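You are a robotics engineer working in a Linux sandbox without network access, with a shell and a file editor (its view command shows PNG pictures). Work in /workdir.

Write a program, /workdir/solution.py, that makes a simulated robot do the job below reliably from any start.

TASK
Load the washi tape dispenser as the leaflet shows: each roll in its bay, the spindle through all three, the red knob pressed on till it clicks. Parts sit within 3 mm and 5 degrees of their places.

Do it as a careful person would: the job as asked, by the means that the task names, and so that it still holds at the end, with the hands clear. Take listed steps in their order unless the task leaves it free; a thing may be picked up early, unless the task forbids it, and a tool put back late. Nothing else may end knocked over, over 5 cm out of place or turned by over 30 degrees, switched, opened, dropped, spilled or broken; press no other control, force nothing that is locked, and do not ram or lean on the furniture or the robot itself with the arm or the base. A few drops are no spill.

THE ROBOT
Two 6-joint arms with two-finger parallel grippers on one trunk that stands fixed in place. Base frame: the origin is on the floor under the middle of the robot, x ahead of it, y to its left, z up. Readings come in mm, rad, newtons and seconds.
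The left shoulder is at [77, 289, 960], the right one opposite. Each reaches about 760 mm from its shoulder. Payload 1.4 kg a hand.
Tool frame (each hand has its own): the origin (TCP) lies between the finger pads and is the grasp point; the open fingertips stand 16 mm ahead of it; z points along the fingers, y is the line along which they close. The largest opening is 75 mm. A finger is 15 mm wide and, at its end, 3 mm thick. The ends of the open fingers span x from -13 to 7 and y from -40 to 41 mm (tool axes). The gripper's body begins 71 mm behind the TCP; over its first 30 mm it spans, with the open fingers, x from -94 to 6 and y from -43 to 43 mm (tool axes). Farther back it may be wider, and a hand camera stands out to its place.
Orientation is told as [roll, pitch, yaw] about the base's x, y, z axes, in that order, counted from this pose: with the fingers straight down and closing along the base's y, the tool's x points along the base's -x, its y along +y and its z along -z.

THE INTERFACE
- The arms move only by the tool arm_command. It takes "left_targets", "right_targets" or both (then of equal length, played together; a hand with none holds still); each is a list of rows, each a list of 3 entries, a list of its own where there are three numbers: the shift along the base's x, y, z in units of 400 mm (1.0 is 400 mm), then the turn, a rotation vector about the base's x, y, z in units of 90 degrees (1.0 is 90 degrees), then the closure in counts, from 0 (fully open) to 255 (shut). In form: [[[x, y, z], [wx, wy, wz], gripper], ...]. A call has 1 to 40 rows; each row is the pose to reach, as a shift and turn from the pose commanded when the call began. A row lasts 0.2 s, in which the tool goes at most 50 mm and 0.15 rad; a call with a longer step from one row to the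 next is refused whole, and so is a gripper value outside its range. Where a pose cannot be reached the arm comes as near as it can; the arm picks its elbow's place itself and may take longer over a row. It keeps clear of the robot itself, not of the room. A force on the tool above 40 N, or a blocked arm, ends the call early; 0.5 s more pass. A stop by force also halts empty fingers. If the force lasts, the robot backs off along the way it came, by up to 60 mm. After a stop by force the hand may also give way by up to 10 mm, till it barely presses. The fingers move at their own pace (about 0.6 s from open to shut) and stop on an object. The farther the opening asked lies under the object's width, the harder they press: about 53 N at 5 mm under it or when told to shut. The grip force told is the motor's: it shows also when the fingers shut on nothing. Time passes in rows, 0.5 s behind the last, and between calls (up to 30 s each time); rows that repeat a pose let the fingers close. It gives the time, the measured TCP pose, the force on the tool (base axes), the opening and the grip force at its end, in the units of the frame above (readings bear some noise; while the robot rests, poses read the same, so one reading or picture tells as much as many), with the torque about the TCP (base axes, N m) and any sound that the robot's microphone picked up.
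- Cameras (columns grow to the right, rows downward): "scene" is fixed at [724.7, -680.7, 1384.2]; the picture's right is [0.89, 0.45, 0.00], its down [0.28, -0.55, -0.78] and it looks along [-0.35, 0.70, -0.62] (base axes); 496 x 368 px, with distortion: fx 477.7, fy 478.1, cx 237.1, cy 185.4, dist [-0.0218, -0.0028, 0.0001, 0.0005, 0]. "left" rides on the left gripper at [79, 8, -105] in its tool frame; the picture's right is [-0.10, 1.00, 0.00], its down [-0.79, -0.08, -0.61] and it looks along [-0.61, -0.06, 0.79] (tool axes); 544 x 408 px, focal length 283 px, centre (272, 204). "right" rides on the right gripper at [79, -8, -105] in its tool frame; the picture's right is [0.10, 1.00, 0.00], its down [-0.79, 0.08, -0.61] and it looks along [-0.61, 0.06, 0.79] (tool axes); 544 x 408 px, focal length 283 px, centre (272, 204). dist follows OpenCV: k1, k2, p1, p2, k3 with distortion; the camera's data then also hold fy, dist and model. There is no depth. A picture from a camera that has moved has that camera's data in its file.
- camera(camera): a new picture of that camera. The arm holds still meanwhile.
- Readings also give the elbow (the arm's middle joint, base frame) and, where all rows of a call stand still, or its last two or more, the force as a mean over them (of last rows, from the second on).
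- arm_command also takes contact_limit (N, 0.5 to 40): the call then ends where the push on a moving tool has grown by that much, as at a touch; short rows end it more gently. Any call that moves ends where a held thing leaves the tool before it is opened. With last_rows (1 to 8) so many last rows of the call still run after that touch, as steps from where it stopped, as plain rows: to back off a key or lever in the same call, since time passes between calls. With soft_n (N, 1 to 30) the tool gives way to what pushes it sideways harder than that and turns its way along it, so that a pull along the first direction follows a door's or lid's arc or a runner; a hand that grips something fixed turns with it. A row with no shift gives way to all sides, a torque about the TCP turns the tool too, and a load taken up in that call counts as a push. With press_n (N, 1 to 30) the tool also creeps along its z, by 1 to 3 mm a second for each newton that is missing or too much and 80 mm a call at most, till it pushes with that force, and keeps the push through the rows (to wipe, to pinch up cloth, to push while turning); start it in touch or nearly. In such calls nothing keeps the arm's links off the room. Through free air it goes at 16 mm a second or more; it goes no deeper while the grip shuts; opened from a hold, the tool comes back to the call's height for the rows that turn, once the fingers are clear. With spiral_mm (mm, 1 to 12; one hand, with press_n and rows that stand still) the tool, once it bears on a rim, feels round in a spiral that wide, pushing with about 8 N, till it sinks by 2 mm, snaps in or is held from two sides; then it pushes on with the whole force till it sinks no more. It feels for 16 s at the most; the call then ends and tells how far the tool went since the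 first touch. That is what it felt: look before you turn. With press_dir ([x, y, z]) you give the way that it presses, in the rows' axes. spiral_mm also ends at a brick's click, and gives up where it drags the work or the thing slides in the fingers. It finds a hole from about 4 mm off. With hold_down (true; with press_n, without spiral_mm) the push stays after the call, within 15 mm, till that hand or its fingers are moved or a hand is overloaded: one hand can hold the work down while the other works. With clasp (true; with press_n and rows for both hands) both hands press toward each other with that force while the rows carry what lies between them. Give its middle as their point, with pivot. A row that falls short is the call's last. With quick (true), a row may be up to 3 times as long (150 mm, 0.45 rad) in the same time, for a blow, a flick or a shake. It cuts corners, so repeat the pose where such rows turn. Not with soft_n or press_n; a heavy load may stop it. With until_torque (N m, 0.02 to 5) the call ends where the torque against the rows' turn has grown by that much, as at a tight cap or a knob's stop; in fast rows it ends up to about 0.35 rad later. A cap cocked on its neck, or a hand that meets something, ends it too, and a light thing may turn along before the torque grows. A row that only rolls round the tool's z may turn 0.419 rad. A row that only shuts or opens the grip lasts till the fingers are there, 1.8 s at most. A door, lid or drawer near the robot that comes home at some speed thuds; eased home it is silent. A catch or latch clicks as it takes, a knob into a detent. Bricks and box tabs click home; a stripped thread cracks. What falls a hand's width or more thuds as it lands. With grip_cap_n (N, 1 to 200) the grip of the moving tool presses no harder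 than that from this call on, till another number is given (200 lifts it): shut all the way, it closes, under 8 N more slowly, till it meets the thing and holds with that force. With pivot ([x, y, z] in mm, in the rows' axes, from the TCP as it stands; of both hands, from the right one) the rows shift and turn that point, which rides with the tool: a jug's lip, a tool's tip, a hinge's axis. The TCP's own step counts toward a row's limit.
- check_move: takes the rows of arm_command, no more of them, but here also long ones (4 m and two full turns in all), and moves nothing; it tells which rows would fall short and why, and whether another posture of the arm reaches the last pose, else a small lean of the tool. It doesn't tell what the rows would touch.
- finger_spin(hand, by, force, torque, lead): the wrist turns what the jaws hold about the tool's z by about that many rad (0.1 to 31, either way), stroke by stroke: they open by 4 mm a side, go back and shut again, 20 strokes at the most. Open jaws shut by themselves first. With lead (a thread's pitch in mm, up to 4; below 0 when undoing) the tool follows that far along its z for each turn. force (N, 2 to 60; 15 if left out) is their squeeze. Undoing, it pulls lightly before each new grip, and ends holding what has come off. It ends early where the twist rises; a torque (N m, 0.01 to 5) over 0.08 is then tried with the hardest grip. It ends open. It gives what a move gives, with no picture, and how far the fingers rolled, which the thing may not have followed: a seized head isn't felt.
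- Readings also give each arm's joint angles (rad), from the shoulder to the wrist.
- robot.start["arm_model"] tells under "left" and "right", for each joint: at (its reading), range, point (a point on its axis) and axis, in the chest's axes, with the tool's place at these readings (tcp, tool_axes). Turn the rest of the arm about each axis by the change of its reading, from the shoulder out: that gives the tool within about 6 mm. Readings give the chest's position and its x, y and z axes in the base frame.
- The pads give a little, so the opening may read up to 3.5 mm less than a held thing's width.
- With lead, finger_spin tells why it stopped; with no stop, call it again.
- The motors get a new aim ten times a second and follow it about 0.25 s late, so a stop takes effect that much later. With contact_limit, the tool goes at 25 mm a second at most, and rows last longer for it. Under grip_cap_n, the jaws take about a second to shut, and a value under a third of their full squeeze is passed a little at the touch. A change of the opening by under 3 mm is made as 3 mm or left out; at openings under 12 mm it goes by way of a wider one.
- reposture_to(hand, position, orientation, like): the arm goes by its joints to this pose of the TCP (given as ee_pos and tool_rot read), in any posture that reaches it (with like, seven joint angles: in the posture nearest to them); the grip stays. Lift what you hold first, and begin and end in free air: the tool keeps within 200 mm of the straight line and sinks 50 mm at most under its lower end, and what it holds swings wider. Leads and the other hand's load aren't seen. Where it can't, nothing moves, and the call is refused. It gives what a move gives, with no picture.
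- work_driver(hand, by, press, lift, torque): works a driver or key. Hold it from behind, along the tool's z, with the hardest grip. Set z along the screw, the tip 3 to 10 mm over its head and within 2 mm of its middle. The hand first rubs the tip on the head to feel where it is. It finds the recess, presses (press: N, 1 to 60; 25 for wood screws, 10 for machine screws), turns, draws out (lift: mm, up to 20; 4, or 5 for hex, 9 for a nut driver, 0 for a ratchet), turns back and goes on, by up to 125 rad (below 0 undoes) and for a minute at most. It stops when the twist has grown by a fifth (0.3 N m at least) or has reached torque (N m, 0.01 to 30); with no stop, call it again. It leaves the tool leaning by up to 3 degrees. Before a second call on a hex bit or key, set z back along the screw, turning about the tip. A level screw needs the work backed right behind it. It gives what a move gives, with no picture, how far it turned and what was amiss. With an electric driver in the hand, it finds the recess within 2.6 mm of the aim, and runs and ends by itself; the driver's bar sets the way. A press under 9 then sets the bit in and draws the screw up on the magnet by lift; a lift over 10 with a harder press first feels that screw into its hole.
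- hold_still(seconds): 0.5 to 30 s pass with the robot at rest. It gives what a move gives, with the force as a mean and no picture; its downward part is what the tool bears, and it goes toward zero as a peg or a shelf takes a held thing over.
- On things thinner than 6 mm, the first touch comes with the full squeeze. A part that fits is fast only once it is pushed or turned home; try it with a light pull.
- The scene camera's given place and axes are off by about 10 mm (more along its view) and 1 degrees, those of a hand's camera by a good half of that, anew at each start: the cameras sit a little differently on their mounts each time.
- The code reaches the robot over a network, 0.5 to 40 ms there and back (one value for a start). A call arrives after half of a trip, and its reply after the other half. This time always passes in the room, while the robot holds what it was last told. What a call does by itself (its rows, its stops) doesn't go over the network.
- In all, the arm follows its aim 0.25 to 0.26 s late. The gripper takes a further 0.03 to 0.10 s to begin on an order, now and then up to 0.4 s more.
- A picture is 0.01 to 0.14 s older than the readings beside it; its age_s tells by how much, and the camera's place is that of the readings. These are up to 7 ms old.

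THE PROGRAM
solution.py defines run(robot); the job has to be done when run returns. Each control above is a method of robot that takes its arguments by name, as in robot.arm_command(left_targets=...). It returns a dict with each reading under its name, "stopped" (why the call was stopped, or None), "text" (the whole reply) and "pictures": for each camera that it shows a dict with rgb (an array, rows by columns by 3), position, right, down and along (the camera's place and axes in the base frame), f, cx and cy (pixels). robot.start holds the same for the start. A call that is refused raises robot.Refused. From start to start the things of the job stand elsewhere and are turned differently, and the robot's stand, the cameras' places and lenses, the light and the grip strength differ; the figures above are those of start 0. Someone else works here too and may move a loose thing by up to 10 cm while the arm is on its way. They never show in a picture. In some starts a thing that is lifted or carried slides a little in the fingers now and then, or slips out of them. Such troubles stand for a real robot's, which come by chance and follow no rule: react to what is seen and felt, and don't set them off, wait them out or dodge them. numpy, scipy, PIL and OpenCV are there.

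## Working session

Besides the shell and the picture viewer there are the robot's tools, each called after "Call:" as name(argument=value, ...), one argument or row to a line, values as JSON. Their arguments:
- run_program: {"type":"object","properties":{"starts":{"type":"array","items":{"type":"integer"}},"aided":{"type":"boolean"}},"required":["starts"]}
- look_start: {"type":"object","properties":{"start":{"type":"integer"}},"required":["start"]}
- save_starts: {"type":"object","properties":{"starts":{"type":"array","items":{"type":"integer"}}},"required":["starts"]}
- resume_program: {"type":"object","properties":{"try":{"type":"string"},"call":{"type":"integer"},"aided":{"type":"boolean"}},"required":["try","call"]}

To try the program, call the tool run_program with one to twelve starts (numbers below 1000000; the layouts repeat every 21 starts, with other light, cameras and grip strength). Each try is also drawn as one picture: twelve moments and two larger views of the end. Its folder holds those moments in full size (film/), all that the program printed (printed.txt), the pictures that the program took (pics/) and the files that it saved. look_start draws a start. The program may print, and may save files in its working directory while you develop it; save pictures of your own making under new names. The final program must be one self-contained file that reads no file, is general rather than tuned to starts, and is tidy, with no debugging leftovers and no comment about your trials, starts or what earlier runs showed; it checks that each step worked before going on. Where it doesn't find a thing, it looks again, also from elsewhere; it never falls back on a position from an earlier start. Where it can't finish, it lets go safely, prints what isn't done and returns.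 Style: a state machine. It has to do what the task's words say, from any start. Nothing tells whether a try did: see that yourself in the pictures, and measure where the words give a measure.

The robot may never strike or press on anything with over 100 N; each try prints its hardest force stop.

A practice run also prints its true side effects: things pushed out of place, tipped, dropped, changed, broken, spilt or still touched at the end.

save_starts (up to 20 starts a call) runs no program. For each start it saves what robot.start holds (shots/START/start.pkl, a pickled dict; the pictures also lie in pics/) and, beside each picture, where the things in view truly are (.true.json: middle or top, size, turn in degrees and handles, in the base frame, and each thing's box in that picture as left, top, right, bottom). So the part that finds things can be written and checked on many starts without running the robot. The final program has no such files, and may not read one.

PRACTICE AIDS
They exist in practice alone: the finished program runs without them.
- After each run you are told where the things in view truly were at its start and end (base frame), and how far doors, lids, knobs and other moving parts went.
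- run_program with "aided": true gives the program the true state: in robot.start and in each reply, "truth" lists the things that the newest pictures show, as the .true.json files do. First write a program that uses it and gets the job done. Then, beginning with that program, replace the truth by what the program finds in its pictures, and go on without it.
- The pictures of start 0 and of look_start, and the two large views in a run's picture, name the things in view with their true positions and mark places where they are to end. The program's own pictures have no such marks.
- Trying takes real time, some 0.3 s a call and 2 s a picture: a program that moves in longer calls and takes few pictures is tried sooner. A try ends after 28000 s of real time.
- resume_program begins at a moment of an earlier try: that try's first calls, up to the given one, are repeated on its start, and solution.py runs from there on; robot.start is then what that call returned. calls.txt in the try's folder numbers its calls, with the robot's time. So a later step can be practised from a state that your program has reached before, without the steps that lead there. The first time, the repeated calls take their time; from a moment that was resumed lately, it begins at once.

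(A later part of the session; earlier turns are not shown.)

```bash
cd /workdir && wc -l src/* && cat src/g_plan.py
```

```text
   126 src/a_geom.py
   230 src/b_arm.py
   172 src/c_solid.py
   197 src/d_view.py
   130 src/e_world.py
   340 src/f_scene.py
   514 src/g_plan.py
   238 src/h_work.py
   319 src/i_job.py
  2266 total


# ---------------------------------------------------------------- planning

LENGTHS = {"knob": KNOB_LENGTH, "spindle": HEAD_LENGTH, **{name: ROLLS[name][0] for name in ROLLS}}
WIDTHS = {"stand": OUTER - INNER, "knob": 2 * KNOB_RADIUS, "spindle": 2 * HEAD_RADIUS,
          **dict.fromkeys(ROLLS, 2 * ROLL_RADIUS)}          # between the pads
OPENING = 15.0                              # more than that, as the fingers come and go
HOVER = 60.0
CLUTTER_HEIGHT = 44.0
TRUNK = (168, 872), (130, 1030)             # front and top of the two blocks that the robot's body keeps within
PRESS = 24.0                                # N, that the knob may take
TRAVEL = SHAFT_LENGTH + PIN_LENGTH + 8      # of the spindle, from before the stand to its place
THREADED = {"spindle": 14.0, "knob": 6.0}   # so far short of its seat a part stays in place without a hand
TIGHT, BARE, FAIR, GOOD = -0.6, 0.1, 0.6, 1.2       # ease of a pose; see Space.ease_at


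def grip(name, azimuth, tilt):
    """The tool's pose in a part's frame: the pads lie on its diameter and stay behind its leading face."""
    R, middle = hand_turn(azimuth * DEG, tilt * DEG), np.array([0, 0, 8.0])
    pad = (np.array([[-6, 0, 15], [7, 0, 16], [7, 0, -8], [-25, 0, -8]]) - middle) @ R.T
    lead = pad[:2 if name in ROLLS else 4, 0].max()
    return pose(R, [LENGTHS[name] / 2 - (1.5 if name == "spindle" else 3) - lead, 0, 0] - R @ middle)


def loading_grips(name):
    """The grips by which a part can be put into the stand."""
    ways = {"spindle": [(180, -12), (180, 0), (180, -25), (0, 42), (180, 12), (0, 52)], "knob": [(0, 58), (0, 63), (0, 42)]}
    return [grip(name, *way) for way in ways.get(name, [(0, 58), (0, 63), (0, 45), (0, 30)])]


def shifting_grips(name):
    """The grips by which a thing can be moved about on the table."""
    if name == "stand":
        return [shift(k * (INNER + OUTER) / 2, 5, 50) @ pose(hand_turn(side * np.pi / 2, tilt * DEG)) @ shift(0, 0, -6)
                for k in (-1, 1) for side in (-1, 1) for tilt in (0, 15, 30, 45)]
    if name == "spindle":
        return [grip(name, 180, 0), grip(name, 0, 0), grip(name, 0, 30)]
    grips = [grip(name, 0, tilt) for tilt in (90, 105, 120, 128, 135, 75, 60, 45)]
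    return grips + [HALF_TURN @ G for G in grips if name == "knob"]


def laying_poses(name):
    """The ways to lay a thing down, the best first. A knob that lies hole up is turned over by way of its side."""
    ways = resting_poses(name)
    return [np.array(ways[k]) for k in {"spindle": [1], "knob": [0, 2]}.get(name, [0])]


def spins(name, step=10, most=180):
    """Turns of a part about its axis, which change nothing."""
    return pose(about(0, [0.0] if name == "stand" else np.arange(-most, most + (most < 180), step) * DEG))


def hand_spheres(width):
    """Centres, radii and the clearance wanted of spheres that stand for the hand."""
    rows, half = [], width / 2
    table = np.array([[*front, *back, thick] for front, back, thick in FINGER])
    for level in (0, 0.3, 0.65, 1, 1.6, 2.2, 2.7, 3.2):
        fx, fz, bx, bz, thick = (np.interp(level, range(len(table)), column) for column in table.T)
        rows += [(fx + t * (bx - fx), k * (half + y), fz + t * (bz - fz), 0, 2 + level)
                 for t in np.linspace(0, 1, 2 + int(level + 0.7)) for k in (-1, 1) for y in (0, thick)]
    rows += [(x, y, -67, 6, 7) for x in (1, -29, -59, -89) for y in np.linspace(-half - 29, half + 29, 6)]
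    rows += [(x, y, -86, 15, 8) for x in (-8, -44, -80) for y in (-29, 0, 29)]
    rows += [(-44, 0, -120, 35, 10), (-44, 0, -150, 35, 10), (-78, 0, -115, 20, 8)]
    rows += [(84, 0, -112, 21, 7), (55, 0, -120, 12, 7), (25, 0, -125, 12, 7)]      # the camera on its bracket
    return np.array(rows, float)


@dataclass
class Move:
    """A way to take a thing and bring it somewhere."""
    ease: float
    arm: Arm
    thing: Thing
    grip: np.ndarray                        # the tool in the thing's frame
    spin: np.ndarray                        # the turn of that frame, which changes nothing, as it is taken
    end: np.ndarray                         # that frame as it is let go
    loads: bool = False                     # whether `end` is in the stand's frame, or else on the table


@dataclass
class Route:
    path: np.ndarray                        # joint angles
    cost: float
    ease: float                             # the least on the way
    safe: bool


def farness(places, M):
    """How far places on the table are from one, in mm; a turn counts too."""
    return np.linalg.norm((places - M)[..., :2, [0, 3]] * [60, 1], axis=(-2, -1))


def easiest(moves):
    return max(moves, key=lambda move: move.ease, default=None)


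class Space(Scene):
    """Judges poses of the arms, and finds routes and viewpoints."""

    def __init__(self, arms):
        super().__init__(arms)
        self.shyness = 0.0                  # more room for the robot's own parts, once it has asked for that
        self.rest = None                    # pose of the spindle's rest
        self.rest_solid = Solid().block((-36, 36), (-17, 17), (0, REST_HEIGHT + 1), 0)

    def note_rest(self):
        """The rest is wherever the spindle is seen lying on it."""
        spindle = self.things["spindle"]
        if spindle in self.known() and not spindle.handled and spindle.origin[2, 3] > REST_HEIGHT - 4:
            M = self.pose(spindle)
            self.rest = pose(about(2, heading(M)), [*apply(M, [[50.5, 0, 0]])[0, :2], self.table])

    def other(self, arm):
        return self.arms[arm is self.arms[0]]

    def held(self, arm):
        return next((t for t in self.known() if t.parent is arm), None)

    def spheres(self, arm, q, width, load=None):
        """Centres of the spheres of an arm at these joint angles, their radii and the clearance wanted."""
        rows = hand_spheres(width)
        if load is not None:
            edges = load.solid.edges[:, :3]
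            points = apply(load.origin, edges[::len(edges) // 90 + 1])
            rows = np.vstack([rows, np.c_[points, np.tile([0, 6], (len(points), 1))]])
        elbow, heel, end, wrist, motor, M = arm.links(q + arm.error[:6])
        limb = [wrist, motor, elbow] + [end + (heel - end) * t for t in (0, 0.25, 0.5, 0.75, 1)]
        centres = np.concatenate([apply(M, rows[:, :3]), np.stack(limb, -2)], -2)
        return apply(arm.frames(arm.error)[0], centres), np.r_[rows[:, 3], [42] * 8], np.r_[rows[:, 4], [12] * 8]

    def distance(self, points, poses):
        """From the points to the room and to the things, which `poses` may leave out or put elsewhere.
        There is no room under a thing, since hands come from above."""
        height = points[..., 2] - self.table
        trunk = np.min([np.maximum(points[..., 0] - front, points[..., 2] - top) for front, top in TRUNK], 0)
        out = np.minimum(height, trunk - self.shyness)
        if self.leaflet:
            out = np.minimum(out, self.before_leaflet(points) - 10)
            clutter = np.maximum(look_up(self.open, points) - 6, height - CLUTTER_HEIGHT)
            out = np.minimum(out, np.maximum(clutter, 0.12 * clutter))      # its outline is only roughly known
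        bodies = [(t.solid, poses[t] if t in poses else self.pose(t), 0 if t is self.stand else 1.5) for t in self.known()]
        for solid, M, margin in bodies + [(self.rest_solid, self.rest, 1)]:
            if M is not None:
                low = height < M[2, 3] - self.table + 140
                raised = np.maximum(points[low], [-np.inf, -np.inf, min(M[2, 3], self.table + REST_HEIGHT)])
                out[low] = np.minimum(out[low], solid.distance(apply(inv(M), raised)) - margin)
        return out

    def ease_at(self, arm, q, width, poses, load=None, beside=None):
        """How well an arm keeps from its limits and from obstacles: 0 is touching, 1 is the
        clearance wanted, and more than 2 isn't told. `beside` holds postures of the other arm."""
        ease = (arm.room(q) / 0.12).clip(max=2)
        chosen = ease > TIGHT
        if chosen.any():
            centres, radii, wanted = self.spheres(arm, q[chosen], width, load)
            free = (self.distance(centres, poses) - radii) / wanted
            free[:, wanted < 3] += 0.4
            if beside is not None:
                other = self.other(arm)
                theirs, sizes, _ = self.spheres(other, np.array(beside), other.width, self.held(other))
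                some, others = ((r > 0) | (np.arange(len(r)) % 5 == 0) for r in (radii, sizes))
                theirs, sizes = theirs[:, others].reshape(-1, 3), np.tile(sizes[others], len(beside))
                apart = np.array([(cdist(c, theirs) - sizes).min(1) for c in centres[:, some]])
                free[:, some] = np.minimum(free[:, some], (apart - radii[some] - 12 - self.shyness) / 15)
            ease[chosen] = np.minimum(ease[chosen], free.min(1))
        return ease

    def ease_now(self, arm):
        return self.ease_at(arm, arm.q[None], arm.width, {}, None, [self.other(arm).q])[0]

    def ease(self, arm, tools, width, poses, beside=None):
        """The same for tool poses that are come at from above. Level fingers are preferred."""
        flat = tools.reshape(-1, 4, 4)
        q = arm.joints(flat)
        reach = np.minimum(arm.room(q), arm.room(arm.joints(shift(0, 0, HOVER) @ flat)))
        ease = reach / 0.12
        chosen = ease > TIGHT
        ease[chosen] = np.minimum(ease[chosen], self.ease_at(arm, q[chosen], width, poses, None, beside))
        return (ease + 0.15 * reach.clip(0, 0.7) - 0.6 * flat[:, 2, 1] ** 2).reshape(tools.shape[:-2])

    def parked(self, arm):
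        """Out of the other arm's way, with the table in view."""
        places = [(290 - k, arm.side * (300 - k), 1000) for k in (0, 20, 40, 60)]
        q = arm.joints(pose(hand_turn(-arm.side * 45 * DEG, 15 * DEG), places))
        return q[self.ease_at(arm, q, 75, {}).clip(max=1.8).argmax()]

    def aside(self, arm):
        """Low over the table on the arm's own side, for a hand that holds something."""
        load, spots = self.held(arm), GRID[::8, ::8][np.minimum(self.inland, self.open)[::8, ::8] > 40]
        turns = about(2, np.arange(-90, 91, 30) * DEG) @ arm.tool()[:3, :3]
        tools = pose(turns[:, None], np.c_[spots, np.full(len(spots), self.table + 125)]).reshape(-1, 4, 4)
        q = arm.joints(tools)
        ease = self.ease_at(arm, q, arm.width, {load: None}, load).clip(max=1.8)
        return q[np.argmax(ease + arm.side * tools[:, 1, 3].clip(-200, 200) / 400 - 0.2 * np.abs(q - arm.q).max(1))]

    def route(self, arm, goal, width, beside):
        """The best way to these joint angles, while the other arm is in the posture `beside`."""
        load, other = self.held(arm), self.other(arm)
        nodes = [self.parked(arm), arm.joints(pose(hand_turn(-arm.side * 25 * DEG, 10 * DEG), (360, arm.side * 90, 900)))]
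        for q in (arm.q, goal, (arm.q + goal) / 2):
            M = arm.tool(q)
            home, away = (unit([*d[:2], 0]) for d in (arm.base - M[:3, 3], M[:3, 3] - other.tool(beside)[:3, 3]))
            steps = [30 * UP, 70 * UP, 130 * UP, 30 * UP + 60 * home, 90 * UP + 110 * home, 35 * UP + 60 * away,
                     15 * UP - 60 * M[:3, 2]]
            nodes += list(arm.joints(pose(p=steps) @ M))
        nodes = np.array([arm.q, goal] + [q for q in nodes if arm.room(q) > 0.03])
        poses = {t: None for t in self.known() if load and load in (t, t.parent)}

        def leg(a, b):
            length = np.linalg.norm((b - a) * [500, 400, 350, 200, 180, 100]) + 1
            q = np.linspace(a, b, int(length / 18) + 3)
            ease = self.ease_at(arm, q, width, poses, load, [beside])
            toll = 1 + 10 * (1.8 - ease).clip(min=0) ** 2 + 300 * (ease < 0.3)
            if load:
                toll += 2 * (look_up(self.inland, arm.tool(q)[:, :3, 3]) < 25)
            return length * toll.mean() + 15, ease.min(), toll.max()
        cost, least, toll = leg(arm.q, goal)
        if toll < 1.5:
            return Route([goal], cost, least, True)
        legs = np.zeros((len(nodes), len(nodes), 3))
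        for i, j in zip(*np.triu_indices(len(nodes), 1)):
            legs[i, j] = legs[j, i] = leg(nodes[i], nodes[j])
        before, way = dijkstra(legs[..., 0], indices=1, return_predecessors=True)[1], [0]
        while way[-1] != 1:
            way.append(before[way[-1]])
        costs, eases, _ = legs[way[:-1], way[1:]].T
        ends = [self.ease_at(arm, q[None], width, poses, load, b)[0] for q, b in ((arm.q, [beside]), (goal, None))]
        return Route(nodes[way[1:]], costs.sum(), eases.min(), eases.min() > min(0.4, *ends) - 0.15)

    def viewpoint(self, arm, target, toward, weights, beside=None, things=()):
        """Joint angles for a look at the origin of the frame `target`, as nearly from the direction `toward`
        as the weights of its axes ask, with these things in sight while the other arm works `beside`."""
        other = self.other(arm)
        beside = [other.q] if beside is None else beside
        turns = np.array([hand_turn(*np.array([az, tilt, roll]) * DEG) for az in range(-135, 136, 15)
                          for tilt in range(-20, 61, 10) for roll in (-45, -22, 0, 22, 45)])
        tools = np.concatenate([pose(turns, target[:3, 3] - turns[..., 2] * far) for far in (65, 100, 150, 220)])
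        q = arm.joints(tools)
        eyes = (tools @ arm.mount)[:, :3, 3]
        rays = apply(inv(target), eyes)
        far = np.linalg.norm(rays, axis=1)
        score = -((rays / far[:, None] - unit(toward)) ** 2) @ weights - far / 250 - 0.12 * np.abs(q - arm.q).max(1)
        order = [i for i in np.argsort(-score) if arm.room(q[i]) > 0.12][:1500]
        ease = self.ease_at(arm, q[order], 75, {}, None, [other.q, *beside])
        score[order] += 0.6 * ease.clip(max=1.8)
        order = sorted(np.array(order)[ease > 1.1], key=lambda i: -score[i])[:60]
        hand, covers = hand_solid(round(other.width)), inv(other.tool(beside[-1]))
        points = [apply(M, t.solid.edges[::len(t.solid.edges) // 60 + 1, :3]) for t, M in things]
        for i in order:
            for p in points:
                score[i] -= 1.5 * hand.hides(apply(covers, eyes[i:i + 1])[0], apply(covers, p), 2).mean()
        barred = []
        for i in sorted(order, key=lambda i: -score[i]):
            if len(barred) < 5 and all(np.abs(q[i] - p).max() > 0.4 for p in barred):
                if self.route(arm, q[i], 75, other.q).ease > min(FAIR + 0.2, self.ease_now(arm) - 0.1):
                    return q[i]
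                barred.append(q[i])
        return arm.q


class Planner(Space):
    """Chooses grips, and places for the stand and for parts that lie badly. Where a method
    takes `poses`, it reckons with things at these poses, or away where they are None."""

    def taking(self, arm, thing, G, M, poses, beside=None):
        """Best ease of holding a thing at M by this grip, and the spin of the thing's frame for it."""
        turns = spins(thing.name)
        if thing.name in ROLLS:
            turns = np.concatenate([turns, HALF_TURN @ turns])
        tools = M[..., None, :, :] @ (turns @ G)
        ease = self.ease(arm, tools, WIDTHS[thing.name] + OPENING, {**poses, thing: None}, beside)
        return ease.max(-1), turns[ease.argmax(-1)]

    def loading(self, arm, thing, G, stand, poses):
        """Best ease of loading a part by this grip, and the part's pose in the stand's frame for it."""
        name = thing.name
        ends = np.concatenate([seat @ spins(name, *((6, 6) if name in ROLLS else (10, 60))) for seat in seats(name)])
        width, poses = WIDTHS[name] + 8, {**poses, thing: None, self.stand: None}
        if name in ROLLS:
            stages = [shift(0, 0, 3) @ ends]
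        else:
            stages = [ends @ shift(-back, 0, 0) for back in ((0, TRAVEL / 2, TRAVEL) if name == "spindle" else (0, 30))]
        tools = stand[..., None, :, :] @ (np.array(stages) @ G)[:, None]
        ease = self.ease(arm, tools, width, poses).min(0)
        if name not in ROLLS:
            q = arm.joints(tools[0])
            q += arm.strain(q, PRESS * arm.side * stand[..., None, :3, 0], inv(G)[:3, 3])
            ease = np.minimum(ease, 0.5 + arm.room(q) / 0.12)
        rows = hand_spheres(width)
        own = (self.stand.solid.distance(apply(stages[0] @ G, rows[:, :3])) - rows[:, 3]) / rows[:, 4]
        spin = np.arccos(np.abs(ends[:, 2, 2]).clip(max=1))
        ease = np.minimum(ease, 1.2 + 1.5 * own.min(1)) - (1.5 if name in ROLLS else 0.2) * spin
        crossing = arm.side * ends[:, 0, 0] < 0     # from the other arm's side, it hides the part from that
        ease = np.where(crossing, np.minimum(ease, 0.3 * ease), ease)
        return ease.max(-1).reshape(stand.shape[:-2]), ends[ease.argmax(-1)].reshape(stand.shape)

    def hands_for(self, thing):
        return {"spindle": self.arms[1:], "knob": self.arms[:1]}.get(thing.name, self.arms)

    def where(self, thing, poses):
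        return poses[thing] if thing in poses else self.pose(thing)

    def loose(self):
        """The parts that lie on the table, in their order."""
        return [t for t in self.known() if t is not self.stand and t.parent is None]

    def in_stand(self, thing):
        return inv(self.pose(self.stand)) @ self.pose(thing)

    def misfit(self, part):
        """How far a part is from its seat, and the angle of its axis with the seat's."""
        M = min((inv(seat) @ self.in_stand(part) for seat in seats(part.name)), key=lambda M: -M[0, 0])
        return np.linalg.norm(M[:3, 3]), np.arccos(min(M[0, 0], 1))

    def shortfall(self, part):
        """How far the spindle or the knob has yet to go along the stand's axis; infinite if it is off that."""
        M = inv(seats(part.name)[0]) @ self.in_stand(part)
        return -M[0, 3] if np.linalg.norm(M[1:3, 3]) < 8 and M[0, 0] > 0.98 else np.inf

    def threaded(self, part):
        """Whether the spindle is in the stand's bore, or the knob on its pin, if only part of the way."""
        return part.name not in ROLLS and self.shortfall(part) < PIN_LENGTH + SHAFT_LENGTH * (part.name == "spindle")

    def loaded(self, part):
        if part.parent is not self.stand or part not in self.known():
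            return False
        if part.name in ROLLS:
            return (np.array(self.misfit(part)) < (3, 5 * DEG)).all()
        return self.shortfall(part) < THREADED[part.name]

    def can_load(self, move):
        """Whether the held part can be loaded as it lies in the fingers, where the stand is now."""
        G = inv(spun(move.thing.origin, inv(move.grip)[:3, 1]))
        return self.loading(move.arm, move.thing, G, self.pose(self.stand), {})[0] > -0.3

    def direct(self, thing, poses):
        """The easiest way to take a part as it lies and load it."""
        moves = []
        for arm in self.hands_for(thing):
            for rank, G in enumerate(loading_grips(thing.name)):
                ease, spin = self.taking(arm, thing, G, self.where(thing, poses), poses)
                then, end = self.loading(arm, thing, G, self.where(self.stand, poses), poses) if ease > -1 else (-1, None)
                ease = min(ease, then) + 0.1 * max(ease, then) - 0.08 * rank
                moves.append(Move(ease, arm, thing, G, spin, end, True))
        return easiest(moves)

    def regrip(self, part, beside=None):
        """The easiest grip on the spindle or the knob when it is on the stand's axis already."""
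        (arm,), moves = self.hands_for(part), []
        for rank, G in enumerate(loading_grips(part.name)):
            ease, spin = self.taking(arm, part, G, self.pose(part), {self.stand: None}, beside)
            end = spun(seats(part.name)[0], (self.in_stand(part) @ spin)[:3, 1])
            moves.append(Move(ease - 0.08 * rank, arm, part, G, spin, end, True))
        return easiest(moves)

    def prospect(self, poses):
        """Zero if all parts can be loaded one after the other with ease, else less. A bad way into the
        stand counts most, since it doesn't help to lay the part elsewhere."""
        poses, stand, total = dict(poses), self.where(self.stand, poses), 0
        for part in (t for t in self.loose() if self.where(t, poses) is not None):
            ease = way_in = self.direct(part, poses).ease
            if ease < GOOD + 0.3 and part.name != "spindle":
                way_in = max(self.loading(arm, part, G, stand, dict.fromkeys(self.loose()))[0]
                             for arm in self.hands_for(part) for G in loading_grips(part.name))
            total -= sum(0.3 * np.clip(GOOD + 0.3 - e, 0, 1.5) + (e < FAIR) for e in (ease, way_in, way_in))
            poses[part] = None
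        return total

    def free_places(self, thing, M, poses):
        """Places on the table for a thing that is turned like one of the poses M."""
        spots = GRID[::5, ::5].reshape(-1, 2)
        spots = spots[(look_up(self.inland, spots) > (52 if thing is self.stand else 42)) & (look_up(self.open, spots) > 40)]
        places = (pose(p=np.c_[spots, np.full(len(spots), self.table)])[:, None] @ M).reshape(-1, 4, 4)
        return places[self.room_round(thing, places, poses) > 9]

    def room_round(self, thing, places, poses):
        if thing is self.stand:
            points = apply(places, [(x, y, 0) for x in range(-66, 67, 33) for y in range(-48, 49, 24)])
        else:
            points = apply(places, thing.solid.edges[::len(thing.solid.edges) // 40 + 1, :3])
        points[..., 2] = self.table + 13
        return np.minimum(self.distance(points, {**poses, thing: None}), look_up(self.inland, points) + 5).min(1)

    def stand_goal(self):
        """The best place to work at, the parts that lie there, and what it is worth."""
        left, right = self.arms
        spindle, knob, now = self.things["spindle"], self.things["knob"], self.pose(self.stand)
        away, gone = {t: None for t in self.loose() if t is not spindle}, {t: None for t in self.loose()}
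        places = self.free_places(self.stand, pose(about(2, np.arange(-110, -29, 10) * DEG)), away)
        grips = loading_grips("spindle")
        if spindle in gone:
            eases = [self.taking(right, spindle, G, self.pose(spindle), {**gone, self.stand: None})[0] for G in grips]
            grips = [G for G, ease in zip(grips, eases) if ease >= min(FAIR, max(eases))]
        work = np.minimum(np.max([self.loading(right, spindle, G, places, gone)[0] for G in grips], 0),
                          self.loading(left, knob, loading_grips("knob")[0], places, gone)[0]).clip(max=1.7)
        carry = np.max([np.minimum(self.taking(arm, self.stand, G, now, gone)[0],
                                   self.taking(arm, self.stand, G, places, gone)[0])
                        for arm in self.arms for G in shifting_grips("stand")], 0)
        lying = np.array([self.room_round(self.stand, places, {**gone, t: self.pose(t)}) < 9 for t in away])
        lying = lying.reshape(len(away), len(places)).T
        worth = (2 * work + 0.6 * carry.clip(0, GOOD) - lying.sum(1)
                 - np.linalg.norm(places[:, :2, 3] - now[:2, 3], axis=1) / 500)
        goals = []
        for i in np.argsort(-worth)[:40]:
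            blockers = [t for t, there in zip(away, lying[i]) if there]
            poses = {self.stand: places[i], **dict.fromkeys(blockers)}
            goals.append((worth[i] + self.prospect(poses), places[i], blockers))
        return max(goals, key=lambda goal: goal[0])

    def stand_move(self, goal):
        """Bring the stand to the goal, or to a place from which other grips can do so."""
        places = self.free_places(self.stand, pose(about(2, np.arange(0, 360, 15) * DEG)), {})
        places = np.concatenate([[self.pose(self.stand), goal], places])
        ways = [(arm, G) for arm in self.arms for G in shifting_grips("stand")]
        ease = np.array([self.taking(arm, self.stand, G, places, {})[0] for arm, G in ways]).clip(max=1.7)
        detour = sum(farness(places, M) for M in places[:2]) / 600
        worth = np.where(np.arange(len(places)) == 1, 9.0, -9.0)
        for _ in range(2):
            onward = np.minimum(ease, worth).max(1, keepdims=True)
            worth = np.maximum(worth, np.minimum(ease, onward).max(0) - 0.4 - detour)
        worth[0] = -9
        total = np.minimum(np.minimum(ease[:, :1], ease), worth) - 0.002 * np.arange(len(ways))[:, None] % 0.008
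        k, i = np.unravel_index(total.argmax(), total.shape)
        return Move(min(ease[k, 0], ease[k, i]), ways[k][0], self.stand, ways[k][1], np.eye(4), places[i])

    def carrying(self, part, places):
        """For each of these places, the easiest move that brings the part there."""
        moves = [Move(-9, None, part, None, None, place) for place in places]
        for arm in self.arms:
            for G in shifting_grips(part.name):
                ease, spin = self.taking(arm, part, G, self.pose(part), {})
                if ease > TIGHT:
                    for i, (then, turn) in enumerate(zip(*self.taking(arm, part, G, places, {}))):
                        moves[i] = easiest([moves[i], Move(min(ease, then, 1.7), arm, part, G, spin, places[i] @ turn)])
        return [move for move in moves if move.ease > TIGHT]

    def shifts_of(self, part, poses):
        """The most promising ways to lay a part down elsewhere, each with its prospect."""
        moves = []
        for ways in laying_poses(part.name):
            places = self.free_places(part, ways, {})
            places = places[self.room_round(part, places, poses) > 9]
            if len(places) and not any(move.ease > BARE for move in moves):
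                moves += self.carrying(part, np.random.default_rng(0).permutation(places)[:400])
        if not moves:
            return []
        ends = np.array([move.end for move in moves])
        again = np.max([self.taking(arm, part, G, ends, poses)[0]
                        for arm in self.hands_for(part) for G in loading_grips(part.name)[::2]], 0)
        worth = (np.array([move.ease for move in moves]) + again.clip(0, 1.7)
                 + look_up(self.inland, ends[:, :3, 3]).clip(max=70) / 100 - farness(ends, self.pose(part)) / 600)
        out = []
        for i in np.argsort(-worth):
            if len(out) < 12 and all(farness(ends[i], move.end) > 35 for _, move in out):
                risk = np.less(moves[i].ease, (BARE, FAIR)).sum()
                out.append((worth[i] / 3 - risk + self.prospect({**poses, part: ends[i]}), moves[i]))
        return out

    def best_shift(self, parts, poses):
        options = [option for part in parts for option in self.shifts_of(part, poses)]
        return max(options, key=lambda option: option[0], default=(0, None))[1]

    def laying(self, move, source):
        """The move changed so that it lays the held thing down near its goal on the table, or else near its source."""
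        arm, thing, wanted = move.arm, move.thing, move.end
        ways = np.concatenate(laying_poses(thing.name))
        if move.loads:
            wanted = pose(about(2, heading(self.pose(thing))), [*source, self.table]) @ ways[0]
        places = np.concatenate([[wanted], self.free_places(thing, ways, {})])
        ease, spin = self.taking(arm, thing, move.grip, places, {})
        ease[0] -= 9 * (self.room_round(thing, places[:1], {})[0] < 5)
        i = np.argmax(ease.clip(max=GOOD) - farness(places, wanted) / 300)
        return Move(ease[i], arm, thing, move.grip, move.spin, places[i] @ spin[i])

    def unsettled(self):
        """Whether the stand is empty and at a place where some part can't be loaded well."""
        held = {t: None for t in self.known() if isinstance(t.parent, Arm)}
        return not any(t.parent is self.stand for t in self.known()) and self.prospect(held) < -2

    def resettling(self):
        """A move that brings the empty stand nearer to a good place to work at, if that is worth while."""
        now = self.prospect({})
        if now > -0.45:
            return None
        _, goal, blockers = self.stand_goal()
        #D say('goal',goal[:2,3],round(heading(goal)/DEG),[b.name for b in blockers],'now %.1f'%now,'then %.1f'%self.prospect({self.stand: goal, **dict.fromkeys(blockers)}))
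        if self.prospect({self.stand: goal, **dict.fromkeys(blockers)}) - 0.3 * len(blockers) < now + 0.4:
            return None
        if blockers:
            return self.best_shift(blockers[:1], {self.stand: goal, **dict.fromkeys(blockers[1:])})
        return self.stand_move(goal)

    def next_move(self, part, shifts):
        """The next move toward loading this part; `shifts` counts how often each thing has been moved."""
        inside = [t for t in self.known() if t.parent is self.stand]
        if part in inside and self.threaded(part):
            return self.regrip(part)
        move = None
        if inside:
            move = self.best_shift([t for t in inside if not self.loaded(t) and not self.threaded(t)], {})
        elif shifts.total() < 8:
            move = self.resettling()
        if move and move.ease > BARE:
            return move
        move = self.direct(part, {})
        if move.ease < (BARE if part.name == "spindle" else FAIR):
            helping = [t for t in self.loose() if t.name != "spindle" and self.direct(part, {t: None}).ease > move.ease + 0.2]
            other = self.best_shift([t for t in dict.fromkeys([part, *helping]) if shifts[t] < 4], {})
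            if other and min(other.ease, self.direct(part, {other.thing: other.end}).ease) > move.ease + 0.1:
                move = other
            elif other and move.ease < TIGHT:
                move = other
        return move if move.ease > TIGHT else None
```

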